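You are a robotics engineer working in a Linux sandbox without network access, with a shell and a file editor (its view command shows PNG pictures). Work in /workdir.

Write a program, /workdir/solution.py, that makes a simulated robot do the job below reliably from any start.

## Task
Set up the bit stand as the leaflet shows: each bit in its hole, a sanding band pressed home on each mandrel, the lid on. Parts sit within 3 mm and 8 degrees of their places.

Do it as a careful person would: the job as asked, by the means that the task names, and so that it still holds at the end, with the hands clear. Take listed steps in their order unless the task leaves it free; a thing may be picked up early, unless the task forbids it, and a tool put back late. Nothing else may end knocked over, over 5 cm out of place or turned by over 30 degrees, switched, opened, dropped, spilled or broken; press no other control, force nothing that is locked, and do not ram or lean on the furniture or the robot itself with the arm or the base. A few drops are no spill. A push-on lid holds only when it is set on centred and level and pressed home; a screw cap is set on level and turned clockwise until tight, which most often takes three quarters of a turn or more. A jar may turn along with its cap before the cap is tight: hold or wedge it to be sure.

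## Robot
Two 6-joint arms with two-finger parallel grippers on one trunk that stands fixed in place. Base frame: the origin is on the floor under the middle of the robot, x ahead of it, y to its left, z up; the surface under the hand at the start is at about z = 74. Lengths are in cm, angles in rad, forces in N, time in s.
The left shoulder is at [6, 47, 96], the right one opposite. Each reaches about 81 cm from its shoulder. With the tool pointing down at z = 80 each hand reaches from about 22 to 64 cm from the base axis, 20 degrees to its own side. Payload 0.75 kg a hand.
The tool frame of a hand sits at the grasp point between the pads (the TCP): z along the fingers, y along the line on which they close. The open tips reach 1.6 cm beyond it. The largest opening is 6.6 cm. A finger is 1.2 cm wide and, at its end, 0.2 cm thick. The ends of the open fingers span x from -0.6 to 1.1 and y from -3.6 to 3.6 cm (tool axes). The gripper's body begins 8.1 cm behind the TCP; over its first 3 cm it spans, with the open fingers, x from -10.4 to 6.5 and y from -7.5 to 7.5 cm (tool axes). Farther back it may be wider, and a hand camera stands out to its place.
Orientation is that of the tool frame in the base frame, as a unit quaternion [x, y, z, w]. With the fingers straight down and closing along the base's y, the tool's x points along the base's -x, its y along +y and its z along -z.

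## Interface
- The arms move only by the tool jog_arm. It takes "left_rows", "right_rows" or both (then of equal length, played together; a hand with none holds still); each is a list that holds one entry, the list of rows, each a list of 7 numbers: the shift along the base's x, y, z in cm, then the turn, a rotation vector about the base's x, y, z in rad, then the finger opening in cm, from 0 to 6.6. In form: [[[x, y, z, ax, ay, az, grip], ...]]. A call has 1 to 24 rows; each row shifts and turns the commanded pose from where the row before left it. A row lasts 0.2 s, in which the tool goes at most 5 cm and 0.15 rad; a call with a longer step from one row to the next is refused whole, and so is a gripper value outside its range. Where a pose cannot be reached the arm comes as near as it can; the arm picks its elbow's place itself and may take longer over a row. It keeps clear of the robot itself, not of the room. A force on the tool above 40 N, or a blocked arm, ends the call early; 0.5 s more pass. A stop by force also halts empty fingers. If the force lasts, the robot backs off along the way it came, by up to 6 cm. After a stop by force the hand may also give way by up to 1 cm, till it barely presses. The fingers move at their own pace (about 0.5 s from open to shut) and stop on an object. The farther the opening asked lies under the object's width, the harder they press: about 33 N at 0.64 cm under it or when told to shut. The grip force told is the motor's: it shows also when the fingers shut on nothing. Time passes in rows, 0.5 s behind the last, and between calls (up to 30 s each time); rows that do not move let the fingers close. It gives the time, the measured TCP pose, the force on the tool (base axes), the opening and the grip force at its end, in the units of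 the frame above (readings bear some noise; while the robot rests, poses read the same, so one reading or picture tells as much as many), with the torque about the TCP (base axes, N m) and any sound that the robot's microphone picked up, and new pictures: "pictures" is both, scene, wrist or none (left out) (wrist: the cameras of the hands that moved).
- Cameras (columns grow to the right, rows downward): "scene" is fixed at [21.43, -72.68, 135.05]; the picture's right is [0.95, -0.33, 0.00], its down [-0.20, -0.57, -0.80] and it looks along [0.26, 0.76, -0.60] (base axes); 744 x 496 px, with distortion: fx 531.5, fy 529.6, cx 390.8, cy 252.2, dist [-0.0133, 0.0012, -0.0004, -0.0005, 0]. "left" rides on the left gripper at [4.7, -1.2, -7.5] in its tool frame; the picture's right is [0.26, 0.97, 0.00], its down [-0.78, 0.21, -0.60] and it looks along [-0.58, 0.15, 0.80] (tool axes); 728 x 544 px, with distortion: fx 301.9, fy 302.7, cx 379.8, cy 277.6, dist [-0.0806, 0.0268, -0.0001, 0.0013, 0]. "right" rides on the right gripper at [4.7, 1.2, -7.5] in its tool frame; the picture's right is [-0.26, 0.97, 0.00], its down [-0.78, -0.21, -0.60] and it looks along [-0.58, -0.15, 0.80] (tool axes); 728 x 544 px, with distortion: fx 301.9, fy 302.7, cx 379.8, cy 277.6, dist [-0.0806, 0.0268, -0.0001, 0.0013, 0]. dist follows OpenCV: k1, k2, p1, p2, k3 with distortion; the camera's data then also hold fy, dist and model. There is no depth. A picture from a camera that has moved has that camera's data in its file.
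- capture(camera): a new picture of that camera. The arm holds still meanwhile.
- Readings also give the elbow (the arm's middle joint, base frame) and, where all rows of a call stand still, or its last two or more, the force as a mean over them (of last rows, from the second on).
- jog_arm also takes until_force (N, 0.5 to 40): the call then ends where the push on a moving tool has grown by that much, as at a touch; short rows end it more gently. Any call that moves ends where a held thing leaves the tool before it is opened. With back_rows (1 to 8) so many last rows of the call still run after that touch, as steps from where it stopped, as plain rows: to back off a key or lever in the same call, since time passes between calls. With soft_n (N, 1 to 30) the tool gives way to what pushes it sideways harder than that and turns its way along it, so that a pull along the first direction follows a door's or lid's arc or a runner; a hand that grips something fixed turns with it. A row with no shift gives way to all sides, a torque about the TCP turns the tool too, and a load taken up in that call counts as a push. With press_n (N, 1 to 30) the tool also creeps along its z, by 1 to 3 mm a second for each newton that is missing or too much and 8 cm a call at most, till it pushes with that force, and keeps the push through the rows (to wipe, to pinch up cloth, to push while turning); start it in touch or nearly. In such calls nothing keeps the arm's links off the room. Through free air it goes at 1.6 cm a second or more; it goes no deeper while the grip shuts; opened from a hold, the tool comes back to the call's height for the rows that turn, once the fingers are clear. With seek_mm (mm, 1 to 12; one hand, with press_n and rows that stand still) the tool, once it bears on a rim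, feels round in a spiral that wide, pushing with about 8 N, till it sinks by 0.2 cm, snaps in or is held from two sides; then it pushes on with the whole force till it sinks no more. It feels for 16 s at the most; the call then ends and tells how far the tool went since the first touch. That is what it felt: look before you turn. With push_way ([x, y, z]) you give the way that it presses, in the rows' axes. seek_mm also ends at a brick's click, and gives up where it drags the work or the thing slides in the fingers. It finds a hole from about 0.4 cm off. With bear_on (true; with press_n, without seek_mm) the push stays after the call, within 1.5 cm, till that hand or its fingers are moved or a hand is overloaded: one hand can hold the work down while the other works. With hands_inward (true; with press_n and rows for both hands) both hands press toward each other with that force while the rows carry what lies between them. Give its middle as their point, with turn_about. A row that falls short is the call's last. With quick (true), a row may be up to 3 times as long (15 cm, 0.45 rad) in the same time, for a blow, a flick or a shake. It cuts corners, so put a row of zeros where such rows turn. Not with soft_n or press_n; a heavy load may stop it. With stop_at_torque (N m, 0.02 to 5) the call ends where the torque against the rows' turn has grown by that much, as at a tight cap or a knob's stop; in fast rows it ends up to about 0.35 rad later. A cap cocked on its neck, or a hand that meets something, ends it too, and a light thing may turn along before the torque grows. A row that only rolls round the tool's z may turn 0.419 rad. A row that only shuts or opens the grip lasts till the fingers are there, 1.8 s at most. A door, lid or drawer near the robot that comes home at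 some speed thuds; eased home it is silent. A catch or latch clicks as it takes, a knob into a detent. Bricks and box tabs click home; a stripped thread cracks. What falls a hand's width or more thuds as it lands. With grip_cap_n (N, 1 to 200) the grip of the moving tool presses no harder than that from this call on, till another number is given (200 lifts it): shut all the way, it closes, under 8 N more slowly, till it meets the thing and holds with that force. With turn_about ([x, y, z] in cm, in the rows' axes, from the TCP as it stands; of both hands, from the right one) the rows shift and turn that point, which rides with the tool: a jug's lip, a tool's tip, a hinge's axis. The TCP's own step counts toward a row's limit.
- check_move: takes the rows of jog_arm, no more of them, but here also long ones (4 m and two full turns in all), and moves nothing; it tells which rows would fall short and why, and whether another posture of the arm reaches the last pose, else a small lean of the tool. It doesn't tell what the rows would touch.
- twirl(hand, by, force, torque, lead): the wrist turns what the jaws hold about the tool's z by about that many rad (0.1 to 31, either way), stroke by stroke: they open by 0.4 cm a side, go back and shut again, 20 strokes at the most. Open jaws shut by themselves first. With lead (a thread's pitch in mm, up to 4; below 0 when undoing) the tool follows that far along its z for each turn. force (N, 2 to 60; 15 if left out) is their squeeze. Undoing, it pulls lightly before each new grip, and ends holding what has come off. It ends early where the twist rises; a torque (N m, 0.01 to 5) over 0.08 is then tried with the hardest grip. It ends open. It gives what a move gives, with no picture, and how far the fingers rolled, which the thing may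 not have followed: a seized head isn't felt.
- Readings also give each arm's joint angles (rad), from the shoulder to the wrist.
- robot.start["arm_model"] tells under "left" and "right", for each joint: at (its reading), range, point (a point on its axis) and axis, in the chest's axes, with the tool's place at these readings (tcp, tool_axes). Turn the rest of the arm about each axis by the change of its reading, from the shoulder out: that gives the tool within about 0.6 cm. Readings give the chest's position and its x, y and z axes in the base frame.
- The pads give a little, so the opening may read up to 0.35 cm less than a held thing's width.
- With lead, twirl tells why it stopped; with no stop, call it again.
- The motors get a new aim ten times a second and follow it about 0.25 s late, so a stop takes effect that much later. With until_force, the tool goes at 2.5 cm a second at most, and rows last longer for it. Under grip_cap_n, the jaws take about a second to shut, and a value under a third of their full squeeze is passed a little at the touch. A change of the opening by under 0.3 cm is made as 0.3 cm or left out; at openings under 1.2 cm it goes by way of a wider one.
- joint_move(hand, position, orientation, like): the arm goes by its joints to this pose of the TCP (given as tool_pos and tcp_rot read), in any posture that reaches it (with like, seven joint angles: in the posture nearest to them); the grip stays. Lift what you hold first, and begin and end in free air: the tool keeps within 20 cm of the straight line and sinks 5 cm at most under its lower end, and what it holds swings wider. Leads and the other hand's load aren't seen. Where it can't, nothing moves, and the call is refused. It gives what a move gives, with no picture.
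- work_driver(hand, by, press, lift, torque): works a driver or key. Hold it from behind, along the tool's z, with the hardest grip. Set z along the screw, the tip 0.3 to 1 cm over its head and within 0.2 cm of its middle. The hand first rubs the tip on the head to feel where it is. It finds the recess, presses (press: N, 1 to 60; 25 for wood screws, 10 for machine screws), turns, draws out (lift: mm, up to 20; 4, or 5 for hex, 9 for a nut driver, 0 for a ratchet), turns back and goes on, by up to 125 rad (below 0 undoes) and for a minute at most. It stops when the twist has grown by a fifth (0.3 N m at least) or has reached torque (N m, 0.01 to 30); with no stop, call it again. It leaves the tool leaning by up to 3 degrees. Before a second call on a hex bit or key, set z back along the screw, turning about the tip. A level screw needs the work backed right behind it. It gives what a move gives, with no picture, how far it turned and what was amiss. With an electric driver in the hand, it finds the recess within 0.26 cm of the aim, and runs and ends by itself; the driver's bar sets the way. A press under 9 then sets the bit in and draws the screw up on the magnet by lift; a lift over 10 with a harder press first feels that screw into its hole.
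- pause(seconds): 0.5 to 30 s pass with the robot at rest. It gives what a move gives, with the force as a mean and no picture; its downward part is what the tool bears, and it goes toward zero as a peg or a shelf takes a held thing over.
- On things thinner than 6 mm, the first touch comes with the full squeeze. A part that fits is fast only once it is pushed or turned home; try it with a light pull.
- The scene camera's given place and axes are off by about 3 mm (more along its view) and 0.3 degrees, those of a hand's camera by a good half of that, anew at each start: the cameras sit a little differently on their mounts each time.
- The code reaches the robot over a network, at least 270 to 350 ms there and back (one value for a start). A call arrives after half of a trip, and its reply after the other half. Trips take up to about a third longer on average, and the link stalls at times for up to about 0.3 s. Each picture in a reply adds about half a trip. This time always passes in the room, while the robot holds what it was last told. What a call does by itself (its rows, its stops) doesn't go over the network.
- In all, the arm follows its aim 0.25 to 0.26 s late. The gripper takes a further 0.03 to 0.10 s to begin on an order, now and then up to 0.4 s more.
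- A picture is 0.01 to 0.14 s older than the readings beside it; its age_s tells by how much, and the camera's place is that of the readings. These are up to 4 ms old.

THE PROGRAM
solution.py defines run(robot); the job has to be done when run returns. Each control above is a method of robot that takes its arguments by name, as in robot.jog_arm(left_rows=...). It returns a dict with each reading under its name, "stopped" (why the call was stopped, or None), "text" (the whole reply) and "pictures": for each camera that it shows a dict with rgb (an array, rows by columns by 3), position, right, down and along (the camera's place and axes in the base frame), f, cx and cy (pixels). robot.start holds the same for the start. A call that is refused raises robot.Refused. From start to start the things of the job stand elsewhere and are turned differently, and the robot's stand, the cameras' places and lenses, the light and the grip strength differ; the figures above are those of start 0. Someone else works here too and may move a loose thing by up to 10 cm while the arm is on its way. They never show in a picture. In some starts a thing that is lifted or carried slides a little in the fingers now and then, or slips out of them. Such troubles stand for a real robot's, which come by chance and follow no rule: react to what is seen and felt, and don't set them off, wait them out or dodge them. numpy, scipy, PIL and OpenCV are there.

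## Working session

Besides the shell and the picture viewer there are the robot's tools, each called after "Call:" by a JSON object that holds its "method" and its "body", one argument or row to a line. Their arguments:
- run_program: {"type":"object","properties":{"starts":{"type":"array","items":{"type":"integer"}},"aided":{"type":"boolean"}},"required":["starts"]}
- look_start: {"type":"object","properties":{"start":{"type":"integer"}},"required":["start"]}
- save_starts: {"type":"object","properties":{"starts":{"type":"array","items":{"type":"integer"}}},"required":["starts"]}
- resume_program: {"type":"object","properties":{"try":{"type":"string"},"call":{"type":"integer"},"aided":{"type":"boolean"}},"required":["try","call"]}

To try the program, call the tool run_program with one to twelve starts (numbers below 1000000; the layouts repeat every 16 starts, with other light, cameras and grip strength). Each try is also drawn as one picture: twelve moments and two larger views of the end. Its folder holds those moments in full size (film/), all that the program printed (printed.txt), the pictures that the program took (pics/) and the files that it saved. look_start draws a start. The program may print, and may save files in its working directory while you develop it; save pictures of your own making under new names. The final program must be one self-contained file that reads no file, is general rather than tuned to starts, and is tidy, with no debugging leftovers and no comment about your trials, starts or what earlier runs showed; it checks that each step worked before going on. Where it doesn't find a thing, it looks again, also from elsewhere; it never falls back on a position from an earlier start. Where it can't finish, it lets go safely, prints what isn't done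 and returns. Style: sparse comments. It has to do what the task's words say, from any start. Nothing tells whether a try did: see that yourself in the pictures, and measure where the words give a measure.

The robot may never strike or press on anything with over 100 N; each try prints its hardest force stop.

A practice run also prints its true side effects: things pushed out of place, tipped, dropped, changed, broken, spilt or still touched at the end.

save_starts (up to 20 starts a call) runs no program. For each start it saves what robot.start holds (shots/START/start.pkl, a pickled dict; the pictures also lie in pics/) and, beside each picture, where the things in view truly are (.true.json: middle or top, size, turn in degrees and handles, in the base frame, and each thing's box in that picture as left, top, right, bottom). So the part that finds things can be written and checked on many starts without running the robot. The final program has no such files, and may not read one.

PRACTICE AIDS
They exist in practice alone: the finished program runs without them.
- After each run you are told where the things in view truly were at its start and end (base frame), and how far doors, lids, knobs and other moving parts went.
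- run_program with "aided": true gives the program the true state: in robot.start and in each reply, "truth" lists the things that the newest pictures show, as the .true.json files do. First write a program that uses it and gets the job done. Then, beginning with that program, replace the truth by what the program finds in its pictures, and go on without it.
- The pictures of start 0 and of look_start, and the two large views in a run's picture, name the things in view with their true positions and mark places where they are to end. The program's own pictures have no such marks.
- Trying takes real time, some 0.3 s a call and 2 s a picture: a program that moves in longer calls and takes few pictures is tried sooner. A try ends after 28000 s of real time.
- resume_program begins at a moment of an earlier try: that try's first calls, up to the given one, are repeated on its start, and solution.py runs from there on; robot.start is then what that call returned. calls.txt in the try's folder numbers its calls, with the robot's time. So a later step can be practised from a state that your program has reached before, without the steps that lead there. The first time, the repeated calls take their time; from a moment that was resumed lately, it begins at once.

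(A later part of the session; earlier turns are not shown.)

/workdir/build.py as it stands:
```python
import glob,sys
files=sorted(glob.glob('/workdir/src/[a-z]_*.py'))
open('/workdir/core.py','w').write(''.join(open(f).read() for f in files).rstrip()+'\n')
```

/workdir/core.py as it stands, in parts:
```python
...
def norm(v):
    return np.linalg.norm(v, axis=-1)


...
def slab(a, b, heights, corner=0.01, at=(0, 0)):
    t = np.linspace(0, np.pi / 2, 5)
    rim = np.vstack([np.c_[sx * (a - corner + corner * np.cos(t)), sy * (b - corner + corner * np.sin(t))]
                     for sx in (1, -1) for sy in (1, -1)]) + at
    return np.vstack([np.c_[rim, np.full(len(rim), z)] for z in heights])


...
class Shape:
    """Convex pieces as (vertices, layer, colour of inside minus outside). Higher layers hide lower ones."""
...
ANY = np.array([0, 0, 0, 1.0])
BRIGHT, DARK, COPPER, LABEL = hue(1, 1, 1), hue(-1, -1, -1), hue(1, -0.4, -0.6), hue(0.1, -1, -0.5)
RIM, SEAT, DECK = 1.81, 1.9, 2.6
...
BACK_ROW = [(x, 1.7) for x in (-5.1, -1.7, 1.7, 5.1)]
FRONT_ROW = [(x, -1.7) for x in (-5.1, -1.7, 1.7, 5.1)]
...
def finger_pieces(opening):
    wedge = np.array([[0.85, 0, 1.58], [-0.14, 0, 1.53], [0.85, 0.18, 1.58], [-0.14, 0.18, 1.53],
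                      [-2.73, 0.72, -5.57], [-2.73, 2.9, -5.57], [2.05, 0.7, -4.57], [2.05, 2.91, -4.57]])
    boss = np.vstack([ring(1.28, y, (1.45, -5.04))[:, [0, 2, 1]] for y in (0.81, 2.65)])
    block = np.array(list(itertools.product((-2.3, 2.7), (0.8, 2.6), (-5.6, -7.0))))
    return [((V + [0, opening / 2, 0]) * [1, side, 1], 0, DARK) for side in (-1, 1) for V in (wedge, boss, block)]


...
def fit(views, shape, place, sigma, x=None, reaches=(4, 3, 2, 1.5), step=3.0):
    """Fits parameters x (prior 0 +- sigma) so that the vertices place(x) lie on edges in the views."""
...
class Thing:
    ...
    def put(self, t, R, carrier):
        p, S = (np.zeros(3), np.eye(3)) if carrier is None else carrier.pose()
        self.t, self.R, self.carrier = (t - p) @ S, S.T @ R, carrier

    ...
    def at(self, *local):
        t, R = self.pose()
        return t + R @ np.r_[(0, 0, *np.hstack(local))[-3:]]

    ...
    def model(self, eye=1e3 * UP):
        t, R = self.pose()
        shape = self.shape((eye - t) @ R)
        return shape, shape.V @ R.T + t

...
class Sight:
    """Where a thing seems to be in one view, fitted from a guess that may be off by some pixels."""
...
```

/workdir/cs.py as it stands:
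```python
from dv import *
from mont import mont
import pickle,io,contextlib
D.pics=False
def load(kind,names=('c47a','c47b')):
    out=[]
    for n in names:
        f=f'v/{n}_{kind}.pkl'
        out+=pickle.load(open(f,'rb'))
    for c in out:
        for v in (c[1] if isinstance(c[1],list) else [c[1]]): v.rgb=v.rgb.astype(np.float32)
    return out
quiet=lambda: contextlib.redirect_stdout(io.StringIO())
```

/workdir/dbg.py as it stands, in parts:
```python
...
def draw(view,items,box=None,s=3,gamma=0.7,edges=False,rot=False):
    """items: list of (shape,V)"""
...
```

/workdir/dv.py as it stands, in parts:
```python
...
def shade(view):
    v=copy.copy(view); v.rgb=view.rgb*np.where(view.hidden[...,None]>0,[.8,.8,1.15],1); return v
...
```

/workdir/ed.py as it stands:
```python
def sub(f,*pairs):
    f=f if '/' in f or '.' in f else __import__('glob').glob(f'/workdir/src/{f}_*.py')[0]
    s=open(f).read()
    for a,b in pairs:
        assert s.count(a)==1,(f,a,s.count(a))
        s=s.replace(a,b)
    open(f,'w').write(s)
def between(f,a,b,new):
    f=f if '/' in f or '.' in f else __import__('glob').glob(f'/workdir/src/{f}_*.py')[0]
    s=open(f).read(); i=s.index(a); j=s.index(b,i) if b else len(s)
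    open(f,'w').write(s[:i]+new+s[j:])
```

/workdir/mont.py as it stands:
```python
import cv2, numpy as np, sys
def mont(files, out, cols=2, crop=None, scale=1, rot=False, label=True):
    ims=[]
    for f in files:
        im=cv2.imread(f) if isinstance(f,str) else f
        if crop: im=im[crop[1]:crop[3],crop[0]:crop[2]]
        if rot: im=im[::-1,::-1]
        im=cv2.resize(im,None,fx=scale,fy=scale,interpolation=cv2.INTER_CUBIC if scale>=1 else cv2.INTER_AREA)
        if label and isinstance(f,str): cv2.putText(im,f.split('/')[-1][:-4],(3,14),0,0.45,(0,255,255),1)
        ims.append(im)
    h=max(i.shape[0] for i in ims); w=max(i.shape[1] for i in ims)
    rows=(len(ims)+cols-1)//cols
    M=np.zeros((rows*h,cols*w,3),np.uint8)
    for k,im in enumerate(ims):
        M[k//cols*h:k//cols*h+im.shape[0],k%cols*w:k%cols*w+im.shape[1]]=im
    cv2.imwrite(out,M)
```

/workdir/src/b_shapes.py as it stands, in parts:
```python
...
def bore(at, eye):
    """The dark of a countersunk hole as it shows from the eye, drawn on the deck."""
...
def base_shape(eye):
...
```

View /workdir/v/a.png

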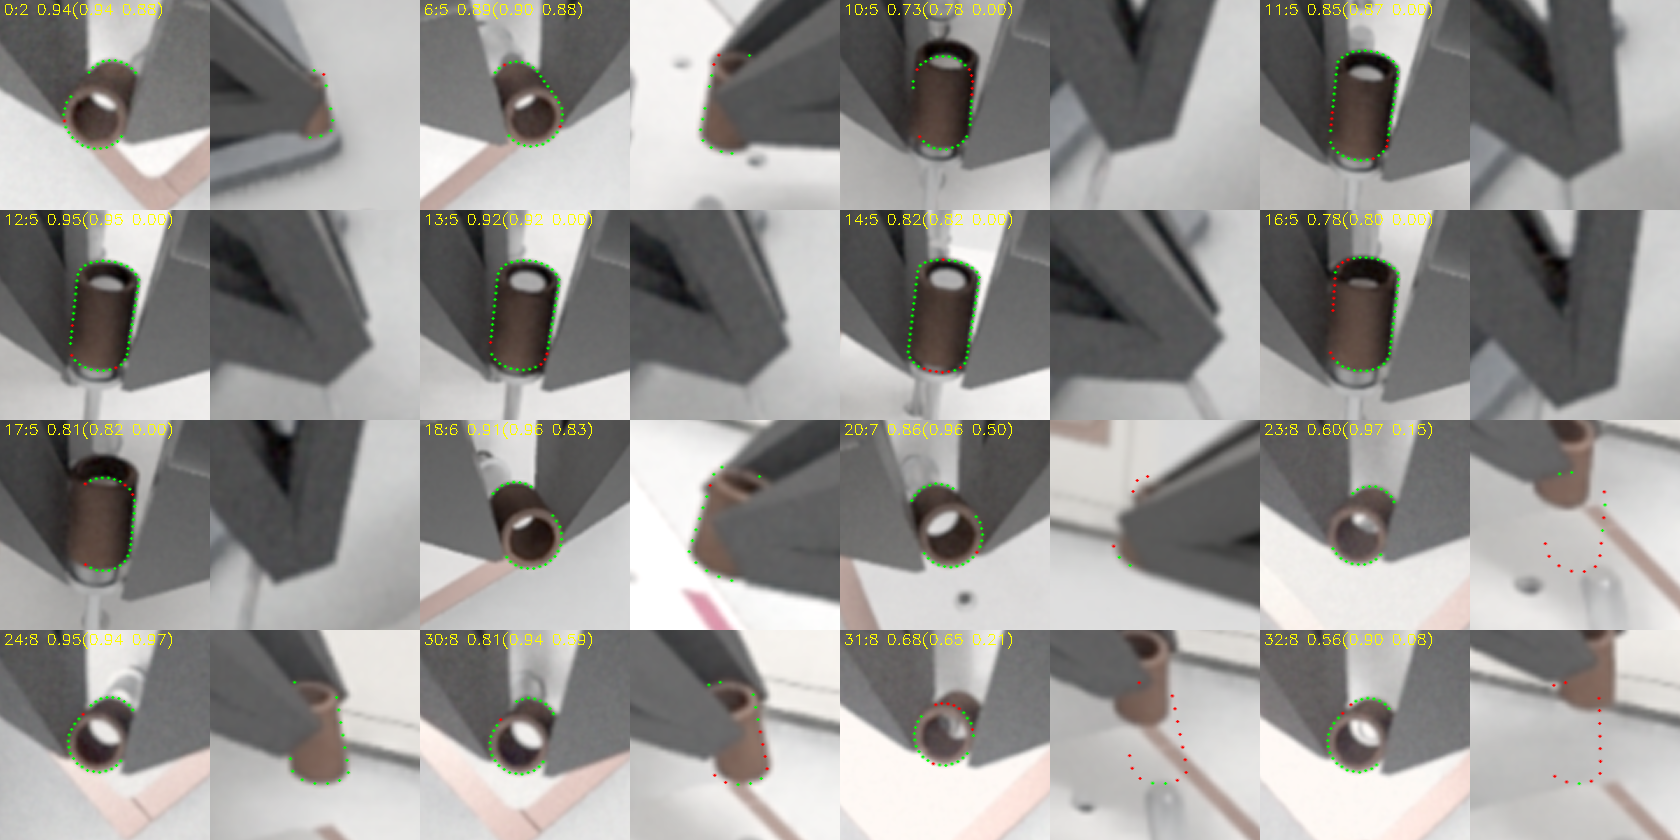

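```bash
cd /workdir && cat > t61.py <<'E'
from cs import *
import core,dv
C=load('base'); ims=[]; o=[]
for k,(run,v,th,search,sigma,sc) in enumerate(C):
    s=Sight(v,th,search,sigma); d=(s.t-th.at(0))
    o.append('%d:%s%s s%d %.2f n%d d%.1f'%(k,run[-1],v.side[0],search,s.score,s.count,10*norm(d)))
    if run[-1] in '8' and search and v.side=='left' and norm(d)>.35 or k in map(int,sys.argv[1:]):
        t2=copy.copy(th); t2.put(s.t,s.R,None)
        im=dbg.draw(shade(v),[t2.model(v.o)],(0,0,728,400),.62,rot=True,gamma=1.5); cv2.putText(im,o[-1],(3,14),0,.5,(0,0,255)); ims.append(im)
print(' | '.join(o)); mont(ims[:12],'v/a.png',4)
E
sed -i '1a import sys' t61.py; python t61.py
```

```text
0:2l s12 0.45 n225 d1.8 | 1:2l s0 0.44 n241 d0.6 | 2:2l s0 0.48 n271 d0.5 | 3:2l s0 0.47 n261 d0.5 | 4:2l s0 0.47 n266 d0.3 | 5:2l s12 0.45 n237 d1.2 | 6:2l s0 0.42 n244 d0.5 | 7:2l s0 0.49 n302 d0.6 | 8:2l s0 0.44 n259 d0.9 | 9:2l s0 0.41 n271 d0.3 | 10:2l s12 0.42 n276 d0.3 | 11:2l s0 0.44 n256 d0.1 | 12:2l s0 0.44 n256 d0.2 | 13:2l s0 0.44 n258 d0.7 | 14:2l s0 0.44 n258 d0.5 | 15:2l s0 0.42 n248 d0.3 | 16:2l s0 0.44 n256 d0.4 | 17:2l s0 0.47 n296 d0.5 | 18:2l s0 0.49 n301 d0.1 | 19:2l s0 0.43 n252 d0.3 | 20:2l s0 0.49 n291 d0.8 | 21:2l s12 0.49 n277 d1.4 | 22:2l s0 0.49 n284 d0.5 | 23:2l s0 0.49 n284 d0.7 | 24:2l s0 0.46 n278 d0.9 | 25:2l s0 0.48 n322 d1.1 | 26:2r s12 0.50 n121 d2.7 | 27:2r s0 0.50 n118 d1.3 | 28:2r s0 0.50 n119 d0.7 | 29:2r s0 0.49 n121 d1.8 | 30:2l s0 0.41 n135 d1.2 | 31:2l s12 0.42 n135 d1.2 | 32:2l s0 0.45 n91 d2.7 | 33:4l s24 0.49 n249 d2.1 | 34:4l s40 0.41 n177 d1.2 | 35:4l s24 0.48 n254 d0.7 | 36:4l s40 0.39 n170 d1.3 | 37:4l s24 0.48 n254 d0.3 | 38:4l s16 0.50 n198 d2.0 | 39:4l s12 0.49 n213 d1.7 | 40:4l s0 0.48 n232 d0.2 | 41:4l s0 0.45 n237 d0.2 | 42:4l s0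 0.47 n253 d0.4 | 43:4l s12 0.47 n242 d1.3 | 44:4l s0 0.45 n265 d0.1 | 45:4l s0 0.47 n279 d0.3 | 46:4l s0 0.46 n261 d0.3 | 47:4l s0 0.49 n280 d0.2 | 48:4l s0 0.46 n308 d0.2 | 49:4l s0 0.45 n271 d0.8 | 50:4l s12 0.17 n72 d5.3 | 51:4l s12 0.27 n109 d1.2 | 52:4l s12 0.26 n110 d7.1 | 53:4l s12 0.26 n103 d1.4 | 54:4l s12 0.26 n104 d1.3 | 55:4l s12 0.28 n114 d1.2 | 56:4l s12 0.28 n113 d1.0 | 57:4l s12 0.28 n111 d1.3 | 58:5l s12 0.50 n231 d1.2 | 59:5l s0 0.50 n262 d0.6 | 60:5l s0 0.49 n253 d0.4 | 61:5l s0 0.50 n260 d0.7 | 62:5r s12 0.46 n230 d0.8 | 63:5r s0 0.45 n243 d0.6 | 64:5r s0 0.47 n262 d0.3 | 65:5r s0 0.46 n258 d0.5 | 66:5r s0 0.46 n255 d0.4 | 67:5r s0 0.45 n282 d0.6 | 68:5l s24 0.49 n249 d2.2 | 69:5l s24 0.49 n241 d2.3 | 70:5l s24 0.49 n239 d2.2 | 71:5l s24 0.49 n242 d2.6 | 72:5l s24 0.49 n242 d2.5 | 73:5l s24 0.49 n240 d3.5 | 74:5l s24 0.49 n236 d3.4 | 75:6r s12 0.47 n239 d0.4 | 76:6r s0 0.48 n261 d0.2 | 77:6r s0 0.46 n278 d0.6 | 78:6l s24 0.46 n240 d2.4 | 79:6l s24 0.46 n239 d2.6 | 80:6l s24 0.48 n246 d2.9 | 81:6l s24 0.47 n242 d2.4 | 82:6l s24 0.47 n241 d2.8 | 83:6l s24 0.47 n242 d2.8 | 84:6l s24 0.47 n240 d2.7 | 85:7l s24 0.50 n201 d2.9 | 86:7l s24 0.43 n169 d2.9 | 87:7r s24 0.21 n94 d29.0 | 88:7r s24 0.21 n89 d41.9 | 89:7r s24 0.22 n99 d6.1 | 90:7r s24 0.23 n95 d29.0 | 91:7r s12 0.48 n143 d2.2 | 92:7r s0 0.48 n144 d0.9 | 93:7r s0 0.49 n131 d0.8 | 94:7r s0 0.47 n126 d0.2 | 95:7r s12 0.47 n155 d1.6 | 96:7r s0 0.47 n153 d0.6 | 97:7r s0 0.48 n142 d0.4 | 98:7r s0 0.45 n133 d0.4 | 99:7r s12 0.47 n160 d1.6 | 100:7r s0 0.46 n153 d0.4 | 101:7r s0 0.46 n150 d0.6 | 102:7r s0 0.49 n144 d0.7 | 103:7r s0 0.48 n144 d0.4 | 104:7r s12 0.46 n151 d1.5 | 105:7r s0 0.44 n142 d0.3 | 106:7r s0 0.46 n138 d0.4 | 107:7r s0 0.44 n140 d0.7 | 108:7l s24 0.45 n239 d3.2 | 109:7l s24 0.45 n237 d1.9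 | 110:7l s24 0.45 n238 d1.6 | 111:7l s24 0.45 n240 d1.5 | 112:7l s24 0.50 n264 d0.9 | 113:7l s24 0.44 n233 d0.9 | 114:7l s24 0.44 n233 d1.3 | 115:7l s24 0.45 n239 d1.3 | 116:8r s24 0.48 n217 d12.2 | 117:8l s16 0.43 n290 d1.2 | 118:8r s12 0.47 n159 d1.2 | 119:8r s0 0.46 n153 d0.7 | 120:8r s0 0.50 n153 d0.5 | 121:8r s0 0.47 n155 d0.4 | 122:8r s0 0.47 n156 d0.7 | 123:8l s0 0.50 n328 d0.4 | 124:8r s0 0.48 n149 d0.4 | 125:8r s0 0.49 n148 d0.6 | 126:8r s12 0.50 n169 d1.6 | 127:8r s0 0.49 n150 d0.3 | 128:8r s12 0.47 n177 d1.2 | 129:8r s0 0.45 n170 d1.1 | 130:8r s0 0.47 n159 d0.5 | 131:8r s0 0.45 n151 d0.6 | 132:8l s0 0.30 n114 d0.7 | 133:8l s12 0.32 n139 d12.9 | 134:8l s0 0.30 n118 d2.1 | 135:8l s12 0.33 n144 d5.8 | 136:8l s24 0.48 n261 d0.9 | 137:8l s24 0.42 n230 d1.0 | 138:8l s0 0.33 n116 d0.5 | 139:8l s12 0.33 n117 d0.4 | 140:8l s0 0.35 n120 d0.4 | 141:8l s12 0.34 n119 d0.5 | 142:8l s0 0.35 n121 d0.6 | 143:8l s12 0.35 n121 d0.6 | 144:8l s0 0.35 n117 d0.2 | 145:8l s12 0.35 n116 d0.9 | 146:8l s0 0.34 n110 d0.7 | 147:8l s12 0.34 n110 d1.2 | 148:8l s0 0.49 n112 d1.4 | 149:8l s0 0.29 n97 d0.6 | 150:8l s12 0.32 n121 d13.1 | 151:8l s0 0.28 n97 d2.4 | 152:8l s12 0.31 n123 d6.1 | 153:8l s0 0.32 n109 d1.7 | 154:8l s12 0.33 n111 d1.7 | 155:8l s0 0.31 n108 d1.6 | 156:8l s12 0.33 n116 d1.5 | 157:8l s24 0.49 n267 d0.9 | 158:8l s24 0.43 n236 d1.0 | 159:8l s24 0.48 n262 d1.1 | 160:8l s24 0.43 n235 d1.2 | 161:8l s24 0.48 n261 d0.8 | 162:8l s24 0.42 n230 d1.0 | 163:8l s24 0.49 n268 d0.9 | 164:8l s24 0.44 n240 d0.9 | 165:8l s24 0.49 n269 d1.1 | 166:8l s24 0.44 n238 d1.2 | 167:8l s24 0.50 n271 d1.2 | 168:8l s24 0.44 n241 d1.3
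```

View /workdir/v/a.png

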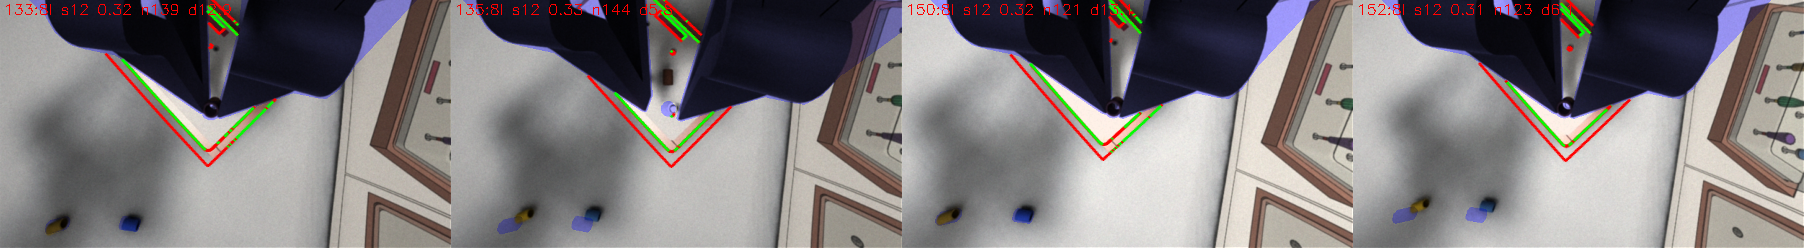

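```bash
cd /workdir && cat > t62.py <<'E'
from cs import *
import core,dv
C=load('base'); _b=core.base_shape
def mk(k0,a0,k1,a1,k2):
    def f(eye):
        s=_b(eye); P=s.pieces
        P[0]=(P[0][0],0,k0*COPPER+a0*ANY); P[1]=(P[1][0],1,-k1*COPPER+a1*ANY); P[2]=(P[2][0],2,k2*BRIGHT); P[3]=(P[3][0],3,k1*LABEL)
        return s
    return f
ks=[0,9,26,32,34,36,50,51,52,56,62,68,78,86,87,88,89,90,93,104,116,117,132,133,135,138,149,150,152,153,158]
print(' '.join('%4d'%k for k in ks))
for par in ((1,0,1,0,1),(2,0,2,0,1),(2,.2,2,.2,1),(3,0,3,0,1.5),(3,.3,3,.3,1.5)):
    core.base_shape=mk(*par); S=[]
    for k in ks:
        run,v,th,search,sigma,sc=C[k]; s=Sight(v,th,search,sigma); S.append((s.score,10*norm(s.t-th.at(0))))
    print(par); print(' '.join('%.2f'%s for s,d in S)); print(' '.join('%4.1f'%d for s,d in S))
E
python t62.py; cat > t63.py <<'E'
from cs import *
import core,dv
C=load('hold'); o=[]; ims=[]
for k,(run,vs,th,(p,R),T) in enumerate(C):
    v=copy.copy(vs[1]); v.solids=[]; v.hidden=np.zeros_like(v.hidden)
    w=.73 if th.kind=='band' else .55
    F=Shape([(np.vstack([V[:4],V[:4]*.5+V[[6,4,7,5]]*.5]),0,DARK) for V,_,_ in finger_pieces(w)[::3]])
    V=F.V@R.T+p
    x,s,_,_=fit([v],F,lambda x:V+x,[.4]*3,reaches=(14,10,7,5,3,2))
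    o.append((k,s,*(10*x@v.R),*(10*x@R)))
    if k%25==0 or norm(x)>.4: 
        im=dbg.draw(v,[(F,V+x)],60,1.7,rot=True); cv2.putText(im,'%d %.2f %.1f'%(k,s,10*norm(x)),(3,14),0,.5,(0,255,255)); ims.append(im)
o=np.array(o); print(np.percentile(o[:,1:],[0,5,25,50,75,95,100],axis=0)); print(o[norm(o[:,2:5])>3]); mont(ims[:16],'v/a.png',8)
E
python t63.py
```

```text
   0    9   26   32   34   36   50   51   52   56   62   68   78   86   87   88   89   90   93  104  116  117  132  133  135  138  149  150  152  153  158
(1, 0, 1, 0, 1)
0.45 0.41 0.50 0.45 0.41 0.39 0.17 0.27 0.26 0.28 0.46 0.49 0.46 0.43 0.21 0.21 0.22 0.23 0.49 0.46 0.48 0.43 0.30 0.32 0.33 0.33 0.29 0.32 0.31 0.32 0.43
 1.8  0.3  2.7  2.7  1.2  1.3  5.3  1.2  7.1  1.0  0.8  2.2  2.4  2.9 29.0 41.9  6.1 29.0  0.8  1.5 12.2  1.2  0.7 12.9  5.8  0.5  0.6 13.1  6.1  1.7  1.0
(2, 0, 2, 0, 1)
0.63 0.51 0.52 0.49 0.46 0.43 0.55 0.55 0.46 0.55 0.75 0.69 0.70 0.71 0.31 0.31 0.33 0.33 0.51 0.58 0.59 0.69 0.49 0.50 0.43 0.54 0.48 0.49 0.39 0.35 0.65
 1.9  0.4  2.6  2.7  1.0  1.2  2.4  1.2  1.7  1.0  0.8  2.3  2.5  2.9 41.2  3.4  5.3  5.7  0.8  1.5 12.2  1.3  0.7  0.7  2.6  0.4  0.7  0.9  2.9  1.7  1.0
(2, 0.2, 2, 0.2, 1)
0.96 0.63 0.67 0.92 0.48 0.44 0.73 0.73 0.61 0.74 0.98 0.85 0.82 0.83 0.37 0.34 0.38 0.38 0.53 0.65 0.70 0.81 0.66 0.66 0.52 0.68 0.61 0.61 0.66 0.39 0.81
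 2.1  0.3  2.5  2.9  0.9  1.2  2.3  1.1  1.5  0.9  0.8  2.3  2.5  2.9 15.7  4.0  5.7 30.9  0.8  1.5 12.2  1.2  0.7  0.7  2.6  0.5  0.6  0.6 12.2  1.9  0.7
(3, 0, 3, 0, 1.5)
0.74 0.54 0.54 0.53 0.54 0.49 0.71 0.71 0.58 0.73 0.86 0.78 0.82 0.82 0.35 0.32 0.35 0.35 0.53 0.64 0.67 0.78 0.61 0.61 0.52 0.67 0.60 0.61 0.46 0.38 0.74
 2.0  0.4  2.5  2.8  0.9  1.1  2.4  1.2  1.8  1.0  0.8  2.3  2.5  2.9 11.3  3.9  5.5 30.5  0.8  1.5 12.1  1.3  0.7  0.7  2.8  0.4  0.8  0.9  2.9  1.7  1.1
(3, 0.3, 3, 0.3, 1.5)
0.96 0.68 0.72 0.94 0.57 0.51 0.81 0.81 0.68 0.83 0.98 0.86 0.84 0.84 0.40 0.37 0.42 0.43 0.56 0.66 0.75 0.85 0.76 0.76 0.58 0.78 0.72 0.72 0.77 0.41 0.83
 2.1  0.3  2.4  2.9  0.8  1.2  2.3  1.1  1.5  0.9  0.8  2.3  2.5  2.9 16.9 10.5  5.7 31.5  0.8  1.5 12.3  1.2  0.7  0.7  2.5  0.5  0.5  0.6 12.1  1.9  0.7
[[ 0.09 -3.14 -2.48 -3.92 -4.36 -3.49 -6.39]
 [ 0.18 -0.43 -0.43 -2.65 -0.67 -1.51 -1.29]
 [ 0.4  -0.08  0.06 -0.92 -0.23 -0.71 -0.71]
 [ 0.52  0.1   0.35 -0.22  0.02  0.01 -0.32]
 [ 0.63  0.41  0.66  0.53  0.38  0.64 -0.05]
 [ 0.67  1.34  1.27  1.49  1.95  2.21  0.48]
 [ 0.77  2.72  6.99  2.25  3.26  3.21  2.98]]
[[ 35.     0.34  -2.39  -2.48  -2.11  -1.05   2.51   2.98]
 [ 59.     0.12   2.72  -1.07  -0.8    2.97   0.39  -0.42]
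 [ 77.     0.42  -0.38   1.71  -2.79   1.75  -2.4   -1.44]
 [ 81.     0.58  -0.94   1.56  -3.26  -0.75  -3.17  -1.83]
 [ 89.     0.5   -0.94   2.21  -3.2   -0.12  -3.11  -2.52]
 [128.     0.09  -3.11   2.18   2.25  -4.36   0.71   0.04]
 [150.     0.47   1.59   0.96  -2.65   1.98   2.55  -0.16]
 [151.     0.4    0.43   6.99   2.15   1.95  -3.02  -6.39]
 [152.     0.48   1.53   1.    -2.62   1.91   2.55  -0.26]
 [153.     0.48   2.01   1.85  -3.92   3.26   3.21  -1.38]
 [154.     0.48   1.71   0.98  -3.04   2.26   2.7   -0.85]
 [155.     0.49   1.38   1.27  -2.89   2.44   2.24  -0.94]
 [156.     0.46   1.97   0.97  -3.02   2.18   2.86  -1.  ]
 [157.     0.47   1.94   0.7   -2.84   1.94   2.79  -0.85]
 [159.     0.41   0.09   6.98   1.79   2.42  -3.44  -5.85]
 [160.     0.18  -2.98   0.49   1.92  -0.21  -3.49   0.75]
 [161.     0.14  -3.14   0.38  -2.08   2.8   -1.3    2.19]]
```

View /workdir/v/a.png

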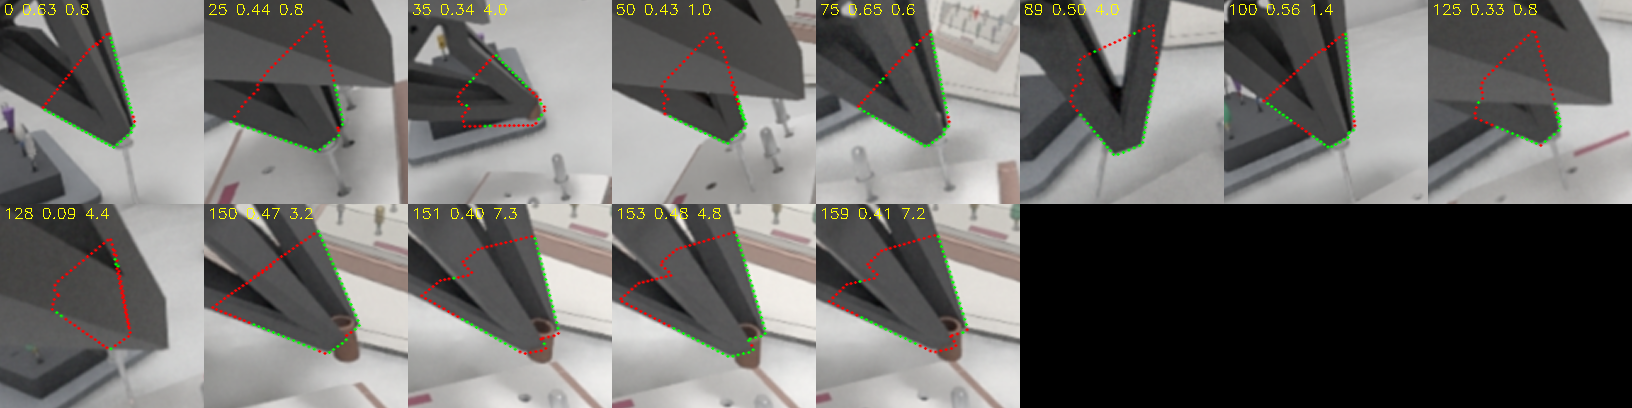

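```bash
cd /workdir && python - <<'E'
from ed import *
between('b','def base_shape','def board_shape',"""def base_shape(eye):
    pieces = [(slab(8, 4.6, (0, RIM)), 0, 3 * COPPER + 0.3 * ANY),
              (np.vstack([slab(7.15, 3.75, (RIM, DECK - 0.03), 0.4), slab(7.12, 3.72, [DECK], 0.4)]), 1, 0.3 * ANY - 3 * COPPER),
              (slab(7.135, 3.735, [DECK - 0.015], 0.4), 2, 1.5 * BRIGHT),
              (slab(1.495, 0.29, [DECK + 0.02], at=(0, -3.1)), 3, 3 * LABEL)]
    shape = Shape(pieces + [(bore(h, eye), 3, 1.5 * DARK) for h in BACK_ROW + FRONT_ROW])
    for start in shape.first[:2]:
        shape.sharp[start:start + 20] = 0.05  # shadows blur the lower edges
    return shape


""")
E
python build.py; cat runs/04[27]*/out.txt | grep SOUND | sort | uniq -c; grep -hE "pressed|align.* 0\.[01]" runs/04[27]*/out.txt | sed 's/  */ /g' | cut -c1-150; grep -n "align.* 0.00" -B7 runs/047_start5/out.txt | sed 's/  */ /g'| cut -c1-140 | head -12
```

```text
     13    SOUND ['heard: snap']
 pressed True right tilt 1.15 under free 2.0 [5, 7, 8, 8, 10, 1] lat [1.8, 2.7]
 pressed True right tilt 1.16 under free 3.7 [4, 5, 8, 2] lat [-0.7, -0.4]
 pressed False right tilt 1.17 under free 2.1 [7, 9, 11, 13, 15, 17, 19, 21, 21, 5] lat [-0.3, -0.2]
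 pressed True left tilt 1.16 under free 2.7 [4, 5, 6, 7, 8, 11, 3] lat [1.6, 0.6]
 pressed True right tilt 1.15 under free 2.3 [3, 4, 6, 6, 8, 10, 3] lat [2.3, 1.3]
 pressed False right tilt 1.14 under free 2.1 [4, 5, 7, 9, 10, 10, 12, 13, 17, 18, 20, 22, 1] lat [0.4, 3.3]
 pressed True right tilt 1.16 under free 3.9 [5, 6, 9, 5] lat [0.8, 1.6]
 pressed True right tilt 1.15 under free 2.7 [4, 7, 8, 9, 11, 3] lat [0.2, -0.3]
 pressed True right tilt 1.15 under free 2.9 [4, 4, 7, 7, 10, 12, 3] lat [2.3, 4.1]
 pressed True right tilt 1.16 under free 2.5 [6, 6, 8, 10, 6] lat [3.4, 3.4]
 pressed True left tilt 1.15 under free 2.4 [5, 5, 7, 8, 10, 11, 4] lat [2.3, -3.1]
 pressed True left tilt 1.16 under free 3.2 [4, 8, 8, 12, 5] lat [-1.0, 2.2]
 pressed True right tilt 1.16 under free 3.3 [5, 5, 8, 8, 8, 2] lat [3.5, 3.0]
 pressed True right tilt 1.16 under free 2.6 [6, 7, 9, 12, 4] lat [-0.1, 3.0]
 align brown band 0.37 [-0.43 0.01 -0.21] #80
 pressed False left tilt 1.17 under free 2.7 [4, 5, 5, 8, 8, 11, 12, 14, 16, 15, 23, 20, 14, 10, 5, 3] lat [-2.9, 2.8]
 align brown band 0.32 [ 0.23 -0.38 0.18] #82
 align brown band 0.00 [0. 0. 0.] #92
 align brown band 0.00 [0. 0. 0.] #97
 align brown band 0.00 [0. 0. 0.] #103
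 align brown band 0.00 [0. 0. 0.] #109
 align brown band 0.00 [0. 0. 0.] #114
 align brown band 0.55 [-0.32 0.18 0.51] #134
 align brown band 0.79 [-0.33 0.59 0.19] #70
 pressed True right tilt 1.15 under free 2.3 [4, 6, 9, 7, 9, 10, 10, 9, 4, 2] lat [-0.3, 0.1]
 align brown band 0.61 [-0.71 0.01 1.23] #69
216- sink True [0.66 0.07 0.26] push -0.2 calls 17
217- sink True [ 0.84 -0.2 0.27] push 3.0 calls 5
218- grip 1.84 {} 1.85 0.1
219- lift 3.0 [-3.71 2.71 19.61]
220- refine brown band 0.55 axis [-0.01 -0.01 1. ] t [ 0.07 -0. 2.76] #90
221- refine brown band 0.37 axis [-0.02 -0.01 1. ] t [0.06 0.01 2.77] #91
222- shown brown band 0.55 #91
223: align brown band 0.00 [0. 0. 0.] #92
--
226-===== brown call 845 t 1373 real 634 cpu 34
227- NOT registered right base #93
228- NOT registered right base #94
```

```bash
cd /workdir && python - <<'E'
from mont import *
import glob
d='runs/047_start5/'
fs=[glob.glob(d+'d%03d*'%k)[0] for k in (91,92,93,97)]
ims=[cv2.imread(f) for f in fs]; ims=[cv2.resize(i,None,fx=400/i.shape[0],fy=400/i.shape[0]) for i in ims]
cv2.imwrite('v/a.png',np.hstack(ims))
E
```

```text
(no output)
```

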